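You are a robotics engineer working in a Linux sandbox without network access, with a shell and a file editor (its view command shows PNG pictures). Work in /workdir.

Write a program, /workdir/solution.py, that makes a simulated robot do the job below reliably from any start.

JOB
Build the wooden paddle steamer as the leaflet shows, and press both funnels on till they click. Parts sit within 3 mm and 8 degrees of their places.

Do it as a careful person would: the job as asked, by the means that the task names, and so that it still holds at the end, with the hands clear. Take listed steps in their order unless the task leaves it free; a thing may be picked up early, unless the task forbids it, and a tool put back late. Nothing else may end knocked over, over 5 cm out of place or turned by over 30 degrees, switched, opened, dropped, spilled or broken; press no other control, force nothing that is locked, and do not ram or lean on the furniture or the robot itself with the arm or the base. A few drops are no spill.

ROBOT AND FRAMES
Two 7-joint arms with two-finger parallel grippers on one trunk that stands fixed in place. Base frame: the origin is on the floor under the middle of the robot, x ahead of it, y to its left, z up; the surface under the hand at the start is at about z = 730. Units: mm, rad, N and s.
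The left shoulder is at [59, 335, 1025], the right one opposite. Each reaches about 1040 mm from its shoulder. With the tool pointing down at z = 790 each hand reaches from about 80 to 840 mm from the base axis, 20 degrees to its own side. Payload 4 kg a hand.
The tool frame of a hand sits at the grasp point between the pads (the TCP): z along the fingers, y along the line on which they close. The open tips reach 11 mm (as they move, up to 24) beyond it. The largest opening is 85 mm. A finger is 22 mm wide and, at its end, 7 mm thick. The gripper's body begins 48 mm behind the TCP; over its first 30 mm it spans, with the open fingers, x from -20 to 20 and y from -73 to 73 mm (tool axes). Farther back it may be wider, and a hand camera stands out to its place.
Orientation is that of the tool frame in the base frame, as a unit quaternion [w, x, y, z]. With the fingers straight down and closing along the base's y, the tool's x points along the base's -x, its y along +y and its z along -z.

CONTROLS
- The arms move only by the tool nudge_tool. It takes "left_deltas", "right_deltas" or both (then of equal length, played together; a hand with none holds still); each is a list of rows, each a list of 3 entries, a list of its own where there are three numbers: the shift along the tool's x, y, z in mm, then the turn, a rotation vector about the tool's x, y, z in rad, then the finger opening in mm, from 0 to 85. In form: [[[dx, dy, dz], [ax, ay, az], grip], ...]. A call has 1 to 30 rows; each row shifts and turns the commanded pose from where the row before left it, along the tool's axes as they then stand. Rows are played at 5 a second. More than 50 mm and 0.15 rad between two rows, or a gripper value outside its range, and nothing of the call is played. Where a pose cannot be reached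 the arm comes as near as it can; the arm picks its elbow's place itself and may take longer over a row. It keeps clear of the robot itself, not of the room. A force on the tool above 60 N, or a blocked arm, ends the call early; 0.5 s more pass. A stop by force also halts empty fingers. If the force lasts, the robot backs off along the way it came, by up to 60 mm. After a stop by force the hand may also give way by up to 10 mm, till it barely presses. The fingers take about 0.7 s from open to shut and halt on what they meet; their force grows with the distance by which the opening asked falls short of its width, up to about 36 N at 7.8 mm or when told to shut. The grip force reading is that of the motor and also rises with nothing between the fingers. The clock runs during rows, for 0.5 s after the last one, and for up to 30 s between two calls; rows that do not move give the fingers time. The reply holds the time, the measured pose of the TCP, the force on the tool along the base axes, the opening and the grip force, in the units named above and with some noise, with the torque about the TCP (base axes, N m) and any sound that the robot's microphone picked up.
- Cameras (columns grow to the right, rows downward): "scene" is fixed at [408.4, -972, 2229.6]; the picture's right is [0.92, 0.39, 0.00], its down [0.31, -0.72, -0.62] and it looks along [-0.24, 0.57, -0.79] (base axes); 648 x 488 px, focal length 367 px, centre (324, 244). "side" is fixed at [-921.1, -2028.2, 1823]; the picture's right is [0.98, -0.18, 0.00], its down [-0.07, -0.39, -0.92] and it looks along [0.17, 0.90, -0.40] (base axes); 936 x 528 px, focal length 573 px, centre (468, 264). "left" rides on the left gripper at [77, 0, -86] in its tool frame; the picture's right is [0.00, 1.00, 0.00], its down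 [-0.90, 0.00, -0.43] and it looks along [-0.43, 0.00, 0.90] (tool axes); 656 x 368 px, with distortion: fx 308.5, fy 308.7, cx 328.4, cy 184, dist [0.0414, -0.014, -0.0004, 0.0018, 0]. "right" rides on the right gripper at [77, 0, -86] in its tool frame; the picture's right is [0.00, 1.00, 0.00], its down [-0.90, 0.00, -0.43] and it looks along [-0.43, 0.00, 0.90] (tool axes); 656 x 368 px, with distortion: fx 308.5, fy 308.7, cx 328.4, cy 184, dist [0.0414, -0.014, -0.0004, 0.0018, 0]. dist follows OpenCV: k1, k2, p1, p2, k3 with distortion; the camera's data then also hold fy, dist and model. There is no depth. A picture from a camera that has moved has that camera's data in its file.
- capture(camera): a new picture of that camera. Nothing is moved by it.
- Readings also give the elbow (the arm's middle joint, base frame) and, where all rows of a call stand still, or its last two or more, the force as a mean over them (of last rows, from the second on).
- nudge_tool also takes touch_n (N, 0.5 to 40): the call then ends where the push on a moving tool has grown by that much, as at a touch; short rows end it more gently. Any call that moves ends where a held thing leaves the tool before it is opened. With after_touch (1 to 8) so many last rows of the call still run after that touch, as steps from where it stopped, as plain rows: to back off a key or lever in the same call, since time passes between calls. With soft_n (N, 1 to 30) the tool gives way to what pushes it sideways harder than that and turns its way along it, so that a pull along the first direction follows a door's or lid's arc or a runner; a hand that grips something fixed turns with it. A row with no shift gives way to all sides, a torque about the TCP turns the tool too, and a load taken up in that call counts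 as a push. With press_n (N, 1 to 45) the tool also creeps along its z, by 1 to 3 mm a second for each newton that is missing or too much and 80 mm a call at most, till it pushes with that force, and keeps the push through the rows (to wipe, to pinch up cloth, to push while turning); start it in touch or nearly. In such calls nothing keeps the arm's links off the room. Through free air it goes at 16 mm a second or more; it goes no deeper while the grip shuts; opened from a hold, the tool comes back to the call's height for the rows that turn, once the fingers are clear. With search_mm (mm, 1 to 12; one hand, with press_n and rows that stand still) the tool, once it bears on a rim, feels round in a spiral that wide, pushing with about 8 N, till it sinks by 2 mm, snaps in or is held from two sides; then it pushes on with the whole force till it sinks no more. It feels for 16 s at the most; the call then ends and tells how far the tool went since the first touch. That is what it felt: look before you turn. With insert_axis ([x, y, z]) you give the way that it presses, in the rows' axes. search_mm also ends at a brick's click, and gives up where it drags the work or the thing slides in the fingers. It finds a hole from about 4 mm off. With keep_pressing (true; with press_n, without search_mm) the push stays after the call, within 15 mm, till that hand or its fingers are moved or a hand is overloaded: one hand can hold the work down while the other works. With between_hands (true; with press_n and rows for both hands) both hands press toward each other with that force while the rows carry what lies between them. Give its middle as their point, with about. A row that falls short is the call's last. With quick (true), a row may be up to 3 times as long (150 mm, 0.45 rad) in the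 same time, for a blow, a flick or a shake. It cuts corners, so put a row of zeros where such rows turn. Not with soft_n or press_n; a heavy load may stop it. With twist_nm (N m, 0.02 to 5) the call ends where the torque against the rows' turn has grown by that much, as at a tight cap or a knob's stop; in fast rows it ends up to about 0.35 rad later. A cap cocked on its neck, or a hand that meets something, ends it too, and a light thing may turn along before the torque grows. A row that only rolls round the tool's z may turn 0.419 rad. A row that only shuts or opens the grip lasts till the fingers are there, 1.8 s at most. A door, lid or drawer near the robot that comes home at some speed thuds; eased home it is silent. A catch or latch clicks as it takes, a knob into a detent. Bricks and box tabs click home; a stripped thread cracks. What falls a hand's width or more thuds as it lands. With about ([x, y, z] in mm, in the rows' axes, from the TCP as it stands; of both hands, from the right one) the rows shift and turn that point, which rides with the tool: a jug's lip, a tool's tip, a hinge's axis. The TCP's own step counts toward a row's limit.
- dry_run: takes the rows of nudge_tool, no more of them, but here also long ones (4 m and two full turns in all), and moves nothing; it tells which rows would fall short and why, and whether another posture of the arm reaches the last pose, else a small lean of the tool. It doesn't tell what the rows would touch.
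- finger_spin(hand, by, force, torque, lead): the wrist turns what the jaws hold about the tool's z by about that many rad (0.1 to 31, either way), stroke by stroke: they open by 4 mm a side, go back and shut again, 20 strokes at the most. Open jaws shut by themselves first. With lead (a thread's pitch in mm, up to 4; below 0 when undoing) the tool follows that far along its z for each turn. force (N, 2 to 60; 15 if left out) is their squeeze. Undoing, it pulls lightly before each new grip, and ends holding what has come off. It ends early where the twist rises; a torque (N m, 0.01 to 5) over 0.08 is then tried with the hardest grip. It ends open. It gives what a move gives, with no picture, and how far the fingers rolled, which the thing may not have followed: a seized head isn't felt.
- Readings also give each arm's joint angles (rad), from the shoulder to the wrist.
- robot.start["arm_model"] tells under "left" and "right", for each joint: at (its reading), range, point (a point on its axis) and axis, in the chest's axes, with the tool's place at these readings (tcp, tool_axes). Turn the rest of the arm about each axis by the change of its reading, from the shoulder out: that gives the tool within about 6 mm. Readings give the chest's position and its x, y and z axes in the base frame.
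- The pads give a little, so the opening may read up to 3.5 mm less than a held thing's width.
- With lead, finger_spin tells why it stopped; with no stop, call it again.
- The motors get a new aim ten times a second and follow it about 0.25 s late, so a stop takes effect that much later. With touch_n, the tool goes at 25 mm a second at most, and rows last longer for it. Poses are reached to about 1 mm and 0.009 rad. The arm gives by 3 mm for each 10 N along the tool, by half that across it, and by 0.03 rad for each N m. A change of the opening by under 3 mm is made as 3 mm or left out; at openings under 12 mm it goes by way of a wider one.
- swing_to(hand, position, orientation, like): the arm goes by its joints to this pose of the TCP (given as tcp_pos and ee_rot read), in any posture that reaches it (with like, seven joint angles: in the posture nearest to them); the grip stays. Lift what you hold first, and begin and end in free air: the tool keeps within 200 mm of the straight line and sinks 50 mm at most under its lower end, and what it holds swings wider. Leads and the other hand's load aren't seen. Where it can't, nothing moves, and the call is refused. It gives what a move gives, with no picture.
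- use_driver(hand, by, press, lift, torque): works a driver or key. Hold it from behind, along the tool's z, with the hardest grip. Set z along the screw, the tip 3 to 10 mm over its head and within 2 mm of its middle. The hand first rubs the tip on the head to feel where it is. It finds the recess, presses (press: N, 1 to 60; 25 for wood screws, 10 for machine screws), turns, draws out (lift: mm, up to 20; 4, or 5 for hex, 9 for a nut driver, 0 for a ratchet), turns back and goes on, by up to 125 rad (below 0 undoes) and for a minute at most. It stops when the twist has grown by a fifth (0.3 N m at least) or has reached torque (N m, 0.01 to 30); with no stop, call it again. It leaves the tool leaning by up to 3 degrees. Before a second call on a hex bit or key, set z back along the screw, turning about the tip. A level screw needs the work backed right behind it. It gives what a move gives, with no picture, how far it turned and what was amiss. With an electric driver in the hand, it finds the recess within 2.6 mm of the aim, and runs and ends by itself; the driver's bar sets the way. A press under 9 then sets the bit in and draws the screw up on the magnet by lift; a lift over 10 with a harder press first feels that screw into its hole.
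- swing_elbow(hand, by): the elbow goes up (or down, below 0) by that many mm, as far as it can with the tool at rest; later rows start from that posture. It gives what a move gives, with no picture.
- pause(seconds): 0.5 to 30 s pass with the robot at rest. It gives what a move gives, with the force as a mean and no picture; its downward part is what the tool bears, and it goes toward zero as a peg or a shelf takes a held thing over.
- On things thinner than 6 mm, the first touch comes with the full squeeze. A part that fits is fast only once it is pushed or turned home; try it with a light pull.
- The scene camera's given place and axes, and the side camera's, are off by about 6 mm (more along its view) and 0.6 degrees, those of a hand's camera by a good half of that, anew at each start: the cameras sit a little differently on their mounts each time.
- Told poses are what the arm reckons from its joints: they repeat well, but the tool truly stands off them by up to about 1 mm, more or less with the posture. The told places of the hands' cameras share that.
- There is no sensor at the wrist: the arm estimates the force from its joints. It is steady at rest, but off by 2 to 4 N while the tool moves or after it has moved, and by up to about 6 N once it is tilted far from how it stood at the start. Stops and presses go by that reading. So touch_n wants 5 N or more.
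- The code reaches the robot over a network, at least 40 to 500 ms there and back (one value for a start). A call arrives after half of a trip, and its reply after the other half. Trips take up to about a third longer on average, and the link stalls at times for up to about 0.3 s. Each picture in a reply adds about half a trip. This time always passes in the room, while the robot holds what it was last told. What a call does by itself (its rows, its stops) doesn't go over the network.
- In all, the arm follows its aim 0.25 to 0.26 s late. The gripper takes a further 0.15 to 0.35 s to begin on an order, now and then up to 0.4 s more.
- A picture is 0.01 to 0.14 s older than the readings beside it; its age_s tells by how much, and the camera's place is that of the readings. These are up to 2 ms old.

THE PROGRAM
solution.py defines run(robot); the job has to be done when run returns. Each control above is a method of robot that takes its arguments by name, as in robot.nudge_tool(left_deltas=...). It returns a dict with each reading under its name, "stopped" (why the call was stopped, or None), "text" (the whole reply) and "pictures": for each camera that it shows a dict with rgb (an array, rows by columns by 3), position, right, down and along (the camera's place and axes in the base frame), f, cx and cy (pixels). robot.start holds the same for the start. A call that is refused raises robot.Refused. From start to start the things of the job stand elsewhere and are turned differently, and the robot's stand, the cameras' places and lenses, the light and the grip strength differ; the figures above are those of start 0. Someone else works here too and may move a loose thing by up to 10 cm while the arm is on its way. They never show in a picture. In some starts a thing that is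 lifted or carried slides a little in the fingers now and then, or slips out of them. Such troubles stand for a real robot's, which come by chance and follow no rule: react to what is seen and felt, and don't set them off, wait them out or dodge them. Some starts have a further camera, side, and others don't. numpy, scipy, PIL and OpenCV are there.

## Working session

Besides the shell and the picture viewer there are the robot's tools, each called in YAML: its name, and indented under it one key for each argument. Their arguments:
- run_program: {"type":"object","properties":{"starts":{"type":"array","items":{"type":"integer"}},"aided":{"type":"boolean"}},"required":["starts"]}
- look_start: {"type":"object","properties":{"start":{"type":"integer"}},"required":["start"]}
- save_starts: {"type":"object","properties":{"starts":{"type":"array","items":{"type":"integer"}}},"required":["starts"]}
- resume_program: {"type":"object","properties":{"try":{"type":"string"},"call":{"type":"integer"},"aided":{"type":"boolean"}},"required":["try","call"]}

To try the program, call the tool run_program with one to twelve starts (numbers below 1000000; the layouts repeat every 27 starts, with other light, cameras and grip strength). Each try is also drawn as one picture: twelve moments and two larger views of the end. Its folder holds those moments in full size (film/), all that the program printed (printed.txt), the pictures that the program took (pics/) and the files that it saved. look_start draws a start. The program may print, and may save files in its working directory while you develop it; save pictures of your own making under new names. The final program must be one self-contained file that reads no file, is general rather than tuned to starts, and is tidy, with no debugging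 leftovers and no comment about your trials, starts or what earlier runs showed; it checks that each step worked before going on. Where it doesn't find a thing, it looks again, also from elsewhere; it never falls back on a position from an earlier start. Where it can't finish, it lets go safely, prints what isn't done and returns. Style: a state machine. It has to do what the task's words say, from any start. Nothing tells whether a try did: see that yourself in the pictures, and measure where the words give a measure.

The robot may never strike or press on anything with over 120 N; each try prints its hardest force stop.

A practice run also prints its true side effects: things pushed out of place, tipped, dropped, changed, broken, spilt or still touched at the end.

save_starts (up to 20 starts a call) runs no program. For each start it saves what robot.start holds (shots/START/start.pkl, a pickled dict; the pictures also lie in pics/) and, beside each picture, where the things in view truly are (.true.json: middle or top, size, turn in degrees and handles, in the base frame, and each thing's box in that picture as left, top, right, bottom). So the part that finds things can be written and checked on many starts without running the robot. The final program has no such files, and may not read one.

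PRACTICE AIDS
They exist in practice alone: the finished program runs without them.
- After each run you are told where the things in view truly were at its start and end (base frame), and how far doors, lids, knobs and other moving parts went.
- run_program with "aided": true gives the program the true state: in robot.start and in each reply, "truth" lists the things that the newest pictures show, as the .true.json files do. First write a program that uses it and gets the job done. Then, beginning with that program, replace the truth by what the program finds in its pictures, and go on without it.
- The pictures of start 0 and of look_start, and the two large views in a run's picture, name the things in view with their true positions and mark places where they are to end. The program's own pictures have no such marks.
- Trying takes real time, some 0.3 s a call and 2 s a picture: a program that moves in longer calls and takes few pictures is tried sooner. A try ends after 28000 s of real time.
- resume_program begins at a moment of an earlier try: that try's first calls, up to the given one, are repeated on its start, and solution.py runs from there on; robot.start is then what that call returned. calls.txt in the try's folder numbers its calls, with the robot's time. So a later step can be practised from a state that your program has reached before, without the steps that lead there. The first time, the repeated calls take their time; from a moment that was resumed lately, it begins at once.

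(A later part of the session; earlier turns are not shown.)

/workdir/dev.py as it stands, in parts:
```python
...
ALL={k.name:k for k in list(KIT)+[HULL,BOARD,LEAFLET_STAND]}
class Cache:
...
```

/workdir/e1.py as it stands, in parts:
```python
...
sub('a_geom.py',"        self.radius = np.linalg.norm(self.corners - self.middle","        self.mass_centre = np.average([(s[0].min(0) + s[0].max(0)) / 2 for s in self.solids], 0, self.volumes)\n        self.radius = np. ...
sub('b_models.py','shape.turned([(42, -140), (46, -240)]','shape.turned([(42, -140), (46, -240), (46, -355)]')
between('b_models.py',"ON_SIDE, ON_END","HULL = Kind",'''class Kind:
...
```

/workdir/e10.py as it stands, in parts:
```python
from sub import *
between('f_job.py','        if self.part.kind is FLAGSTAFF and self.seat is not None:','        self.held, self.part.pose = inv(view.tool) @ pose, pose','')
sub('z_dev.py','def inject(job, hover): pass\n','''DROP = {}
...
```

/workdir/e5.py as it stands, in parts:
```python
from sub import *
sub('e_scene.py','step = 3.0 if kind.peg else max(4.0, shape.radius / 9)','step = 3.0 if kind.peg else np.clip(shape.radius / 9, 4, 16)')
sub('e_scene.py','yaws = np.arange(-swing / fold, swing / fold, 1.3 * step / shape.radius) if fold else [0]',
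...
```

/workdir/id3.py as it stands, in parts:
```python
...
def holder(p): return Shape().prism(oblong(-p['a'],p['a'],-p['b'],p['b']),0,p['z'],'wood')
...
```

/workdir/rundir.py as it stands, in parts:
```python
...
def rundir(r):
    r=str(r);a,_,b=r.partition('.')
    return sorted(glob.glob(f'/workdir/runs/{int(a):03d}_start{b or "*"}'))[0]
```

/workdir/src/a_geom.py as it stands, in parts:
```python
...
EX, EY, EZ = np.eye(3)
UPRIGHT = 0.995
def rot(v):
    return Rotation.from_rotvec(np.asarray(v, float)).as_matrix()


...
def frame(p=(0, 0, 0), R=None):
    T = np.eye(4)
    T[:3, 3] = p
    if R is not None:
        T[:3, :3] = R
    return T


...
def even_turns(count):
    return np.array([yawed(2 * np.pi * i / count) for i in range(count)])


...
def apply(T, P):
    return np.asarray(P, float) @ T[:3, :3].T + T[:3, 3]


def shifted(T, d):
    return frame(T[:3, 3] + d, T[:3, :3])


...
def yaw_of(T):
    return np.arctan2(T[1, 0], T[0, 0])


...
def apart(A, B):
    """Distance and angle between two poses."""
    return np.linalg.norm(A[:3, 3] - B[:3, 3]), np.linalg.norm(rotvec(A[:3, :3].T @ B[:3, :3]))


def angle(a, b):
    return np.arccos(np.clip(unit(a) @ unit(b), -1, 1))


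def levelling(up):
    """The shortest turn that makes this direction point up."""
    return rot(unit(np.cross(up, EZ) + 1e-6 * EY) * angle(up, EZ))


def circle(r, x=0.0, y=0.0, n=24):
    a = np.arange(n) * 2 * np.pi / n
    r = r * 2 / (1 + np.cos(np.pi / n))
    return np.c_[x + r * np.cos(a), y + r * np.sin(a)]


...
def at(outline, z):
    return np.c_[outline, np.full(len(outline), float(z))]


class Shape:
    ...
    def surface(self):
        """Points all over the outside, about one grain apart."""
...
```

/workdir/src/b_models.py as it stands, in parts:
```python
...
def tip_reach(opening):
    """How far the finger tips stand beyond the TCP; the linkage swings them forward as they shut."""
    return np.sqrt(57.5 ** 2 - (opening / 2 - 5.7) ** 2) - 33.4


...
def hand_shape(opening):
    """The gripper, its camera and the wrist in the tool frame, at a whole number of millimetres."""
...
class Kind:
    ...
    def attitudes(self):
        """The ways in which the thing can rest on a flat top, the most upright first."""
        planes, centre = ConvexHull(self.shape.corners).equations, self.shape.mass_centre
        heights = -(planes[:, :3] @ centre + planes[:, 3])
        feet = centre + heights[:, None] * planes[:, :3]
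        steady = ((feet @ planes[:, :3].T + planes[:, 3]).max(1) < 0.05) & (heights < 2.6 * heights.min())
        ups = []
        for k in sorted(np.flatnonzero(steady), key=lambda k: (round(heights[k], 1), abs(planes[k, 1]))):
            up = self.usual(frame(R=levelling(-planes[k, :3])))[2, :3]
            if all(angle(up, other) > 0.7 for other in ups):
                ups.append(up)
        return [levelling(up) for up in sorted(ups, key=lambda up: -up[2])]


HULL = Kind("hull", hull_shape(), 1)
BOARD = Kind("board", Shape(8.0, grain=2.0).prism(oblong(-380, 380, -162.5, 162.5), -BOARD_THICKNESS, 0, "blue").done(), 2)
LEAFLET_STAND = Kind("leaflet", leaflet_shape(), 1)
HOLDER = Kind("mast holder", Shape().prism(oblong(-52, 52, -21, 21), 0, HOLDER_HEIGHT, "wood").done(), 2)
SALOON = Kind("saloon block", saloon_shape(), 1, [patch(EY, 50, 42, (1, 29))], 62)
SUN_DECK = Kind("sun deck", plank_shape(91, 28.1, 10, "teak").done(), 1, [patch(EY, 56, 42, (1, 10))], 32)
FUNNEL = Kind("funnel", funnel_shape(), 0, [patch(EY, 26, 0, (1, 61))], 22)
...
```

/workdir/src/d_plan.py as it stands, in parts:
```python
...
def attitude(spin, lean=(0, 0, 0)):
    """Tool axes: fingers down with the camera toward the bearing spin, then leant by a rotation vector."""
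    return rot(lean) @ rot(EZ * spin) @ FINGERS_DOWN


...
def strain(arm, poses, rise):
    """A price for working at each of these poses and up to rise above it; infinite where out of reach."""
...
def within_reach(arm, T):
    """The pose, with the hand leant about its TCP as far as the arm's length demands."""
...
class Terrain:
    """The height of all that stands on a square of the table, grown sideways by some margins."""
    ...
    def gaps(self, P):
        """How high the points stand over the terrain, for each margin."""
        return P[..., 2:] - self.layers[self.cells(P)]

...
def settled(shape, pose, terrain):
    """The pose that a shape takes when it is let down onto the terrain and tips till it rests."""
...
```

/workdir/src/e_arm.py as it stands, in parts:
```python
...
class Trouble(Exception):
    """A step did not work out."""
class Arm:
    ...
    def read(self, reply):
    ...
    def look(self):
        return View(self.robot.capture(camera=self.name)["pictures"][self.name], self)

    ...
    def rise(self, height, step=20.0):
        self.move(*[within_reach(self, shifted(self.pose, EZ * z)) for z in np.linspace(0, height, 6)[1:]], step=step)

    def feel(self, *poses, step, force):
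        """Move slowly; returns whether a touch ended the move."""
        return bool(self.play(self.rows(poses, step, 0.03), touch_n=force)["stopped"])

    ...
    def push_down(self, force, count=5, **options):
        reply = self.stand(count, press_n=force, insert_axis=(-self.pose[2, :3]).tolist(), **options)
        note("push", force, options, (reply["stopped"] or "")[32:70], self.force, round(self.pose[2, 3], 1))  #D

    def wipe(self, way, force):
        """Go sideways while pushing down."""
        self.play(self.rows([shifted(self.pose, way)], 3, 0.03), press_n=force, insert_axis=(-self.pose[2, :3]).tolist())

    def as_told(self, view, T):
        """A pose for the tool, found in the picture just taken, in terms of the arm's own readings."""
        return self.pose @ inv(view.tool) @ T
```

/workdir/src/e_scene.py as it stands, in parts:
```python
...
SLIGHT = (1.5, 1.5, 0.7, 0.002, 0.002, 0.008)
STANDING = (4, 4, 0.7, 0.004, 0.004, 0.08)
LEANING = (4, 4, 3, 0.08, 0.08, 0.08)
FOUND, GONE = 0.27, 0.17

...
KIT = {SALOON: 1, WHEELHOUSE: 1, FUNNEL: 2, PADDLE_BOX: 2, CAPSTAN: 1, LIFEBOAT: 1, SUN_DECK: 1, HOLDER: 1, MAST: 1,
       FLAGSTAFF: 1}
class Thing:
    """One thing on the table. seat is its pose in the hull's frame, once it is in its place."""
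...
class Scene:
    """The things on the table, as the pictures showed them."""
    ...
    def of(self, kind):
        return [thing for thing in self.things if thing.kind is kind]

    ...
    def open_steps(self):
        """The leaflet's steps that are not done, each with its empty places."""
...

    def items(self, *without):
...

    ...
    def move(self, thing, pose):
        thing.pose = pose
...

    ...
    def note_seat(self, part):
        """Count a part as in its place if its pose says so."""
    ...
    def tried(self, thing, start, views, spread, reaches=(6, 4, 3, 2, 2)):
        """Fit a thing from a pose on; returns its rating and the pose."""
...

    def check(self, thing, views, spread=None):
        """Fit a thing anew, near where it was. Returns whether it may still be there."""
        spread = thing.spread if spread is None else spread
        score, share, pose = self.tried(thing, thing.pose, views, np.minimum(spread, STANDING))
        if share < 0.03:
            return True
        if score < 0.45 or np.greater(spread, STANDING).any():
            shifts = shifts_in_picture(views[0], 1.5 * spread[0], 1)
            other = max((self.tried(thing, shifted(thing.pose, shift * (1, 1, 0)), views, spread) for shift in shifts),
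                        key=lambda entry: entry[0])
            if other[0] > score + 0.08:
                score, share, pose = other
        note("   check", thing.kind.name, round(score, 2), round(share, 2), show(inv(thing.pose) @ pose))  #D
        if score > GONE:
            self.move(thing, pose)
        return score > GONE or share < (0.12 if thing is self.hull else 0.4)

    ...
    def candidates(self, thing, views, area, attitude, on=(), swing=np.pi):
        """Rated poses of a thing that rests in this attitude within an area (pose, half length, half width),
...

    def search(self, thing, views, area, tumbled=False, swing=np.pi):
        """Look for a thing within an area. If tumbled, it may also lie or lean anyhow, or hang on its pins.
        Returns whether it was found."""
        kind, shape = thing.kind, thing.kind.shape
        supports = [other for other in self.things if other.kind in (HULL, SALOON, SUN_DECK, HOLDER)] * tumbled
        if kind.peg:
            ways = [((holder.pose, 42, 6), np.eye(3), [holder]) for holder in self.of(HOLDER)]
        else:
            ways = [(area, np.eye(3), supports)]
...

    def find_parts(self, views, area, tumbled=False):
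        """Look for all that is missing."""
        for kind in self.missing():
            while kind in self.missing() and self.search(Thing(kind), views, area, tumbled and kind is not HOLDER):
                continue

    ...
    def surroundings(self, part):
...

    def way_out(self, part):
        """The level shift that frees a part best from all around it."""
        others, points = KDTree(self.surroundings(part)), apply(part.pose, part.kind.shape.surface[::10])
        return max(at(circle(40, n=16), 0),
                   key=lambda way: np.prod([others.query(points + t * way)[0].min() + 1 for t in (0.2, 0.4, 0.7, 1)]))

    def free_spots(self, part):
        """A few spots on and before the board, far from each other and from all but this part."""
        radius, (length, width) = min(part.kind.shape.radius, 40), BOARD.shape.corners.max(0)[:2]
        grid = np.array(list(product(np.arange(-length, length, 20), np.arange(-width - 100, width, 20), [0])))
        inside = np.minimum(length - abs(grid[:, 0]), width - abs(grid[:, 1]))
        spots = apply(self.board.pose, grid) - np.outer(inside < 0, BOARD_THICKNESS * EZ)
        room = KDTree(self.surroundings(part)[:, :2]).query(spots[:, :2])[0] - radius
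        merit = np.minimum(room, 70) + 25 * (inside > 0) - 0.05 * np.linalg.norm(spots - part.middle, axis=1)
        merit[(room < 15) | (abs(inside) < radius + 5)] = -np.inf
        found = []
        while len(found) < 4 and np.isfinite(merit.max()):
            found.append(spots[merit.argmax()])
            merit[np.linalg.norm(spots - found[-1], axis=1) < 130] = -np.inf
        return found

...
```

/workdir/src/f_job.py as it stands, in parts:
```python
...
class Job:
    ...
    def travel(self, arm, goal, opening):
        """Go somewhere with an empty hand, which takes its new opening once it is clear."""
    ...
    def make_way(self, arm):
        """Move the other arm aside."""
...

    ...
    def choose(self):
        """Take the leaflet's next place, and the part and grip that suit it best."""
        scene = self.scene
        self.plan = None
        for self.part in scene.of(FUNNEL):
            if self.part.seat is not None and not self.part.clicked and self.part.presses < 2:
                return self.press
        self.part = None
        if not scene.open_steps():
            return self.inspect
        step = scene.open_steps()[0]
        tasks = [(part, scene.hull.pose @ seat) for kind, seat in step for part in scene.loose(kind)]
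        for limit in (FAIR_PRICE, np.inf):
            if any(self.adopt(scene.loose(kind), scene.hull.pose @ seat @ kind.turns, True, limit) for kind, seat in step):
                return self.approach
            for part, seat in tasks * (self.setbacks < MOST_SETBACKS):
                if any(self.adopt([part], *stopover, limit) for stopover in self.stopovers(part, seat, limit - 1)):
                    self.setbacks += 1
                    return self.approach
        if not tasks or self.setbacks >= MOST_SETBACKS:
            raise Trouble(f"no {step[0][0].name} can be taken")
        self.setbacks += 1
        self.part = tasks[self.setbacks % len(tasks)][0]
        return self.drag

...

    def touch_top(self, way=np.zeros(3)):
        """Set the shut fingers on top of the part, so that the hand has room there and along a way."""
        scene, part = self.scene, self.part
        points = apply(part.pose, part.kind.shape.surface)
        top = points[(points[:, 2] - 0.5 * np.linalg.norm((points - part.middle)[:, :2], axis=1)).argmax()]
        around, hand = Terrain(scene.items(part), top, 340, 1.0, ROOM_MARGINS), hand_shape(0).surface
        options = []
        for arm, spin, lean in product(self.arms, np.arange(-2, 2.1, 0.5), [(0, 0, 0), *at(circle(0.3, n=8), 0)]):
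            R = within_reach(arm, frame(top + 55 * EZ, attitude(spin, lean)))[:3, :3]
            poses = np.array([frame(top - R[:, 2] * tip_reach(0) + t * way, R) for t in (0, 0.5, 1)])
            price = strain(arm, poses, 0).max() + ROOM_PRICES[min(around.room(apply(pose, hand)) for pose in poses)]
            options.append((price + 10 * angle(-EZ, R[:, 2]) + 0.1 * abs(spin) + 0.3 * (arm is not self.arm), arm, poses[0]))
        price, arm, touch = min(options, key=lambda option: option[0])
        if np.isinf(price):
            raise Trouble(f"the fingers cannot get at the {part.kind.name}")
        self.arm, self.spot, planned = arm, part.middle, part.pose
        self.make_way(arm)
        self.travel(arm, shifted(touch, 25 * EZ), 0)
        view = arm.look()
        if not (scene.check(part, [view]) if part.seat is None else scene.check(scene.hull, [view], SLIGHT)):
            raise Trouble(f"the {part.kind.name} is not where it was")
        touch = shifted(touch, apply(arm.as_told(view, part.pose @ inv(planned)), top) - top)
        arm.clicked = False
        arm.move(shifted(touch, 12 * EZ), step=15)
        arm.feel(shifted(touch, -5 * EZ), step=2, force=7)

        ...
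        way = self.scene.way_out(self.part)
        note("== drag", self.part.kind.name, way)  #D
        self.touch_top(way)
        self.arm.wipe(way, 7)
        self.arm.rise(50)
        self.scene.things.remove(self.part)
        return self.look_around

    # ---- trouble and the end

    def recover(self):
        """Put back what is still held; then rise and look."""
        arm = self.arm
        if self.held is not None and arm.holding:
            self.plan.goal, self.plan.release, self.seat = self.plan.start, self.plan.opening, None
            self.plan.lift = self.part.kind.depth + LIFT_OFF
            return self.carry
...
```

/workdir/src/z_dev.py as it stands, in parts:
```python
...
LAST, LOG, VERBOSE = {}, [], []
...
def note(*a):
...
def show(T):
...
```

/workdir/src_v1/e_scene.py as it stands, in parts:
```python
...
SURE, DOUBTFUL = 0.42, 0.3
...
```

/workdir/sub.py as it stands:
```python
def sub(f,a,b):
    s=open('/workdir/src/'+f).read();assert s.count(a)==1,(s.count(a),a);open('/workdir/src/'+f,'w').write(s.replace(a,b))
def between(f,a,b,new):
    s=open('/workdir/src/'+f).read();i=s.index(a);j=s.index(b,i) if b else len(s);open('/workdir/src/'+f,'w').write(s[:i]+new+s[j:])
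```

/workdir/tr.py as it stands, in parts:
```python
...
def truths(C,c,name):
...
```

```bash
cd /workdir && python - <<'E'
from sub import *
between('e_arm.py','    def wipe(self','    def as_told(','')
between('e_scene.py','    def way_out(self','    def free_spots(','''    def pushes(self, arms, part):
        """Ways to push a part into the open with shut fingers: a price, the arm, its first pose and the shift."""
        shape, others = part.kind.shape, KDTree(self.surroundings(part))
        points, centre = apply(part.pose, shape.surface[::3]), apply(part.pose, shape.mass_centre)
        ground, options = Terrain(self.items(part), centre, 340, 1.0, (3,)), []
        for turn, aside in product(even_turns(16), (0, -0.4, 0.4)):
            ahead, left = turn[:3, 0], turn[:3, 1]
            line = centre + aside * np.ptp(points @ left) * left
            strip = points[abs((points - line) @ left) < 8]
            if not len(strip):
                continue
            tip = np.r_[line[:2] + (((strip - line) @ ahead).min() - 16) * ahead[:2], strip[:, 2].max() - 10]
            freedom = sum(np.log1p(min(others.query(points[::3] + far * ahead)[0].min(), 30)) for far in (8, 16, 28, 40))
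            rights_it = part.kind is SALOON and part.pose[:3, 2] @ ahead < -0.9
            for quarter, lean in product(range(4), [(0, 0, 0), *at(circle(0.3, n=6), 0)]):
                R = attitude(yaw_of(turn) + quarter * np.pi / 2, lean)
                start = frame(tip - R[:, 2] * tip_reach(0), R)
                hand = apply(start, hand_shape(0).surface)
                lift = max(0, *(2 - ground.gaps(hand + far * ahead).min() for far in range(0, 46, 9)))
                price = 0.4 * lift + 3 * abs(aside) + 3 * np.linalg.norm(lean) - freedom - 5 * rights_it
                poses = np.array([shifted(start, lift * EZ + far * ahead) for far in (0, 45)])
                options += [(price + strain(arm, poses, 0).max(), arm, poses[0], 45 * ahead) for arm in arms if lift < 7]
        return [option for option in options if np.isfinite(option[0])]

''')
between('f_job.py','    def touch_top(self','    # ---- trouble and the end','''    def come_over(self, arm, pose):
        """Bring the shut fingers over a pose at the part, and look. Returns the pose as the picture corrects it."""
        scene, part = self.scene, self.part
        self.arm, self.spot = arm, part.middle
        self.make_way(arm)
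        self.travel(arm, within_reach(arm, shifted(pose, 35 * EZ)), 0)
        view = arm.look()
        if not (scene.check(part, [view]) if part.seat is None else scene.check(scene.hull, [view], SLIGHT)):
            raise Trouble(f"the {part.kind.name} is not where it was")
        return shifted(pose, apply(arm.as_told(view, np.eye(4)), part.middle) - self.spot)

    def press(self):
        """Press on top of a funnel, harder and harder, till it clicks."""
        funnel = self.part
        funnel.presses += 1
        top = apply(funnel.pose, EZ * FUNNEL.shape.corners[:, 2].max())
        arm = min(self.arms, key=lambda arm: np.linalg.norm(arm.shoulder - top) - 60 * (arm is self.arm))
        R = within_reach(arm, frame(top + 45 * EZ, attitude(0)))[:3, :3]
        touch = self.come_over(arm, frame(top - R[:, 2] * tip_reach(0), R))
        arm.clicked = False
        arm.move(shifted(touch, 10 * EZ), step=15)
        arm.feel(shifted(touch, -4 * EZ), step=2, force=8)
        for force in (20, 28, 36, 45):
            if not arm.clicked:
                arm.push_down(force)
        funnel.clicked = arm.clicked
        arm.rise(30)
        return self.choose

    def push(self):
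        """Push a part that no grip suits into the open, or over."""
        options = self.scene.pushes(self.arms, self.part)
        if not options:
            raise Trouble(f"the fingers cannot get at the {self.part.kind.name}")
        price, arm, start, way = min(options, key=lambda option: option[0]
                                     + 3 * sum(apart(option[2], pose)[0] < 15 for _, pose in self.failed))
        note("== push", self.part.kind.name, price, show(start), way)  #D
        self.failed.append((arm, start))
        start = self.come_over(arm, start)
        arm.feel(start, step=4, force=9)
        if arm.pose[2, 3] < start[2, 3] + 4:
            arm.feel(shifted(arm.pose, way), step=4, force=12)
        arm.rise(50)
        self.scene.things.remove(self.part)
        return self.look_around

''')
sub('f_job.py','return self.drag','return self.push')
sub('b_models.py','''        return [levelling(up) for up in sorted(ups, key=lambda up: -up[2])]
''','''        return [levelling(up) for up in sorted(ups, key=lambda up: -up[2])]

    @property
    def slants(self):
        """Some ways in which it can lean on another."""
        if self.peg:
            return [rot(tilt * EY) @ turn[:3, :3] for tilt in (0.5, 0.8, 1.1, 2.0, 2.4) for turn in even_turns(1 + 2 * self.fold)]
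        return [rot(tilt * EY) @ turn[:3, :3] for tilt in (0.5, 1.0) for turn in even_turns(4)[:4 // (self.fold or 4)]]
''')
between('e_scene.py','    def search(self','    def find_parts(','''    def merit(self, kind, score, share, pose):
        """A rating, lowered where little is seen, the thing is not upright or it was sought there in vain."""
        doubts = sum(ghost.kind is kind and np.linalg.norm(ghost.middle - apply(pose, kind.shape.middle)) < 8
                     and angle(ghost.pose[:3, 2], pose[:3, 2]) < 0.3 for ghost in self.ghosts)
        return score * min(1, share / 0.7) * 0.75 ** doubts * (1 if pose[2, 2] > UPRIGHT else 0.88)

    def shortlist(self, thing, views, ways, swing, spread):
        """The best few candidates for each way to rest, fitted to all pictures: their merits and poses, the best first."""
        rated = []
        for way in ways:
            best = []
            for *_, pose in sorted(self.candidates(thing, views, *way, swing), key=lambda entry: -self.merit(thing.kind, *entry)):
                if len(best) < 4 and not any(np.less(apart(pose, other), (5, 0.15)).all() for other in best):
                    best.append(pose)
            rated += [self.weighed(thing, pose, views, spread) for pose in best]
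        return sorted(rated, key=lambda entry: -entry[0])

    def weighed(self, thing, start, views, spread):
        score, share, pose = self.tried(thing, start, views, spread, (8, 6, 4, 3, 2, 2) if spread is LEANING else (6, 4, 3, 2, 2))
        return self.merit(thing.kind, score, share, pose) * (0.85 if spread is LEANING else 1), pose

    def search(self, thing, views, area, tumbled=False, swing=np.pi):
        """Look for a thing within an area. If tumbled, it may also lie or lean anyhow, or hang on its pins.
        Returns whether it was found."""
        kind = thing.kind
        supports = [other for other in self.things if other.kind in (HULL, SALOON, SUN_DECK, HOLDER)] * tumbled
        if kind.peg:
            ways = [((holder.pose, 42, 6), np.eye(3), [holder]) for holder in self.of(HOLDER)]
        else:
            ways = [(area, np.eye(3), supports)]
        ways += [(area, attitude, supports) for attitude in kind.attitudes if tumbled and attitude[2, 2] < UPRIGHT]
        rated = self.shortlist(thing, views, ways, swing, STANDING)
        if tumbled:
            ground = Terrain(self.items(), area[0][:3, 3], np.hypot(*area[1:]) + 100, 2.0, (0,))
            starts = [start for _, pose in rated[:5] for start in (pose, settled(kind.shape, pose, ground))]
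            starts += [shifted(self.hull.pose @ seat, EZ * z) for step in self.open_steps()[:1] for other, seat in step
                       if other is kind for z in np.arange(0, kind.depth + 4, 5)]
            rated += [self.weighed(thing, pose, views, LEANING) for pose in starts]
            if all(merit < SURE for merit, _ in rated):
                rated += self.shortlist(thing, views, [((area[0], 130, 130), R, ()) for R in kind.slants], swing, LEANING)
        merit, pose = max(rated, key=lambda entry: entry[0], default=(0, None))
        note("search", kind.name, np.sort([m for m, _ in rated])[::-1][:7])  #D
        if merit < FOUND:
            return False
        note("   found", show(pose), "up", pose[2, :3])  #D
        thing.spread = LEANING if tumbled else STANDING
        self.move(thing, pose)
        return True

''')
sub('e_scene.py','FOUND, GONE = 0.27, 0.17','SURE, FOUND, GONE = 0.45, 0.27, 0.17')
sub('e_scene.py','if score < 0.45 or','if score < SURE or')
E
cat > t24.py <<'E'
"""re-run tumbled searches of aided runs offline: t24.py RUN [kind]"""
from tr import *
VERBOSE.clear()
def scene_of(C,c,name):
    f=[f for f in C.d['fits'][c] if f[0]==name][-1];B=[g for k in sorted(C.d['fits']) for g in C.d['fits'][k] if g[0]=='board'][-1]
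    sc=Scene()
    for n,T in [('board',B[1])]+f[3]:
        t=Thing(ALL[n])
        if n=='hull': sc.hull=t
        if n=='board': sc.board=t
        sc.move(t,T)
    for _ in range(2):
        for t in sc.things:
            if t.kind in KIT and t.seat is None: sc.note_seat(t);t.clicked=True
    return sc
if __name__=='__main__':
  for r in sys.argv[2:]:
    C=Cache(r);L=open(rundir(r)+'/log.txt').read().splitlines()
    for i,l in enumerate(L):
        if 'slipped out' not in l: continue
        spot=np.array([float(x) for x in re.search(r'\((\S+) (\S+) (\S+?)\|',l).groups()])
        m=next(re.match(r'\[(\d+) .*search (.*) \[(\S*)',x) for x in L[i:] if '] search' in x);c,name=int(m[1]),m[2]
        if not re.search(sys.argv[1],name): continue
        sc=scene_of(C,c,name);views=[C.view(k) for k in sorted(C.d['views']) if c-8<=k<=c];t=Thing(ALL[name]);t0=time.time()
        ok=sc.search(t,views,(frame(spot),210,210),True);C.v.clear()
        T=min(truths(C,c,name) or truths(C,c-3,name) or [dict(centre=[0,0,0],tilt=-1)],key=lambda x:np.linalg.norm(x['centre']-spot))
        print(r,c,name,'was',m[3],'now',[x for x in LOG if 'search' in x][-1].split('[')[-1][:14],'%.0fs'%(time.time()-t0),'true tilt',T['tilt'],ok and ((t.middle-T['centre']).round(),round(np.degrees(angle(EZ,t.pose[:3,2])))),flush=True)
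E
export OMP_NUM_THREADS=1 OPENBLAS_NUM_THREADS=1; (timeout 570 python t24.py . 21.23 21.21 > /tmp/a.txt 2>&1 & timeout 570 python t24.py "mast|flag|paddle|caps" 18.18 17.0 17.3 > /tmp/b.txt 2>&1; wait); cat /tmp/a.txt /tmp/b.txt
```

```text
21.23 240 lifeboat was 0.66 now 0.66 0.59 0.59 8s true tilt 89 (array([ 1., -1., -0.]), 88)
21.23 312 mast was 0.18 now 0.47 0.35 0.28 75s true tilt 57 (array([ 0., -0.,  0.]), 57)
21.23 647 mast was 0.53 now 0.54 0.46 0.45 63s true tilt 89 (array([-1., -1., -1.]), 89)
21.21 79 sun deck was 0.73 now 0.73 0.67 0.62 5s true tilt 0 (array([ 1., -0., -0.]), 0)
21.21 158 funnel was 0.68 now 0.68 0.59 0.59 4s true tilt 0 (array([-0.,  0., -1.]), 0)
21.21 264 capstan was 0.69 now 0.69 0.57 0.57 2s true tilt 0 (array([ 1., -0., -0.]), 0)
21.21 352 flagstaff was 0.54 now 0.54 0.47 0.44 230s true tilt 90 (array([-0., -0.,  0.]), 90)
18.18 255 mast was 0.16 now 0.53 0.19 0.16 68s true tilt -1 (array([675., 205., 781.]), 47)
17.0 212 paddle box was 0.56 now 0.57 0.55 0.55 6s true tilt 10 (array([ 1.,  5., -6.]), 0)
17.0 323 paddle box was 0.61 now 0.61 0.54 0.54 9s true tilt 90 (array([ 0.,  0., -1.]), 90)
17.3 296 paddle box was 0.54 now 0.54 0.46 0.46 9s true tilt 90 (array([1., 1., 0.]), 90)
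17.3 443 capstan was 0.67 now 0.67 0.58 0.51 2s true tilt 0 (array([ 0., -1., -0.]), 0)
17.3 533 flagstaff was 0.58 now 0.58 0.5  0.5  141s true tilt 90 (array([ 0.,  1., -1.]), 90)
```

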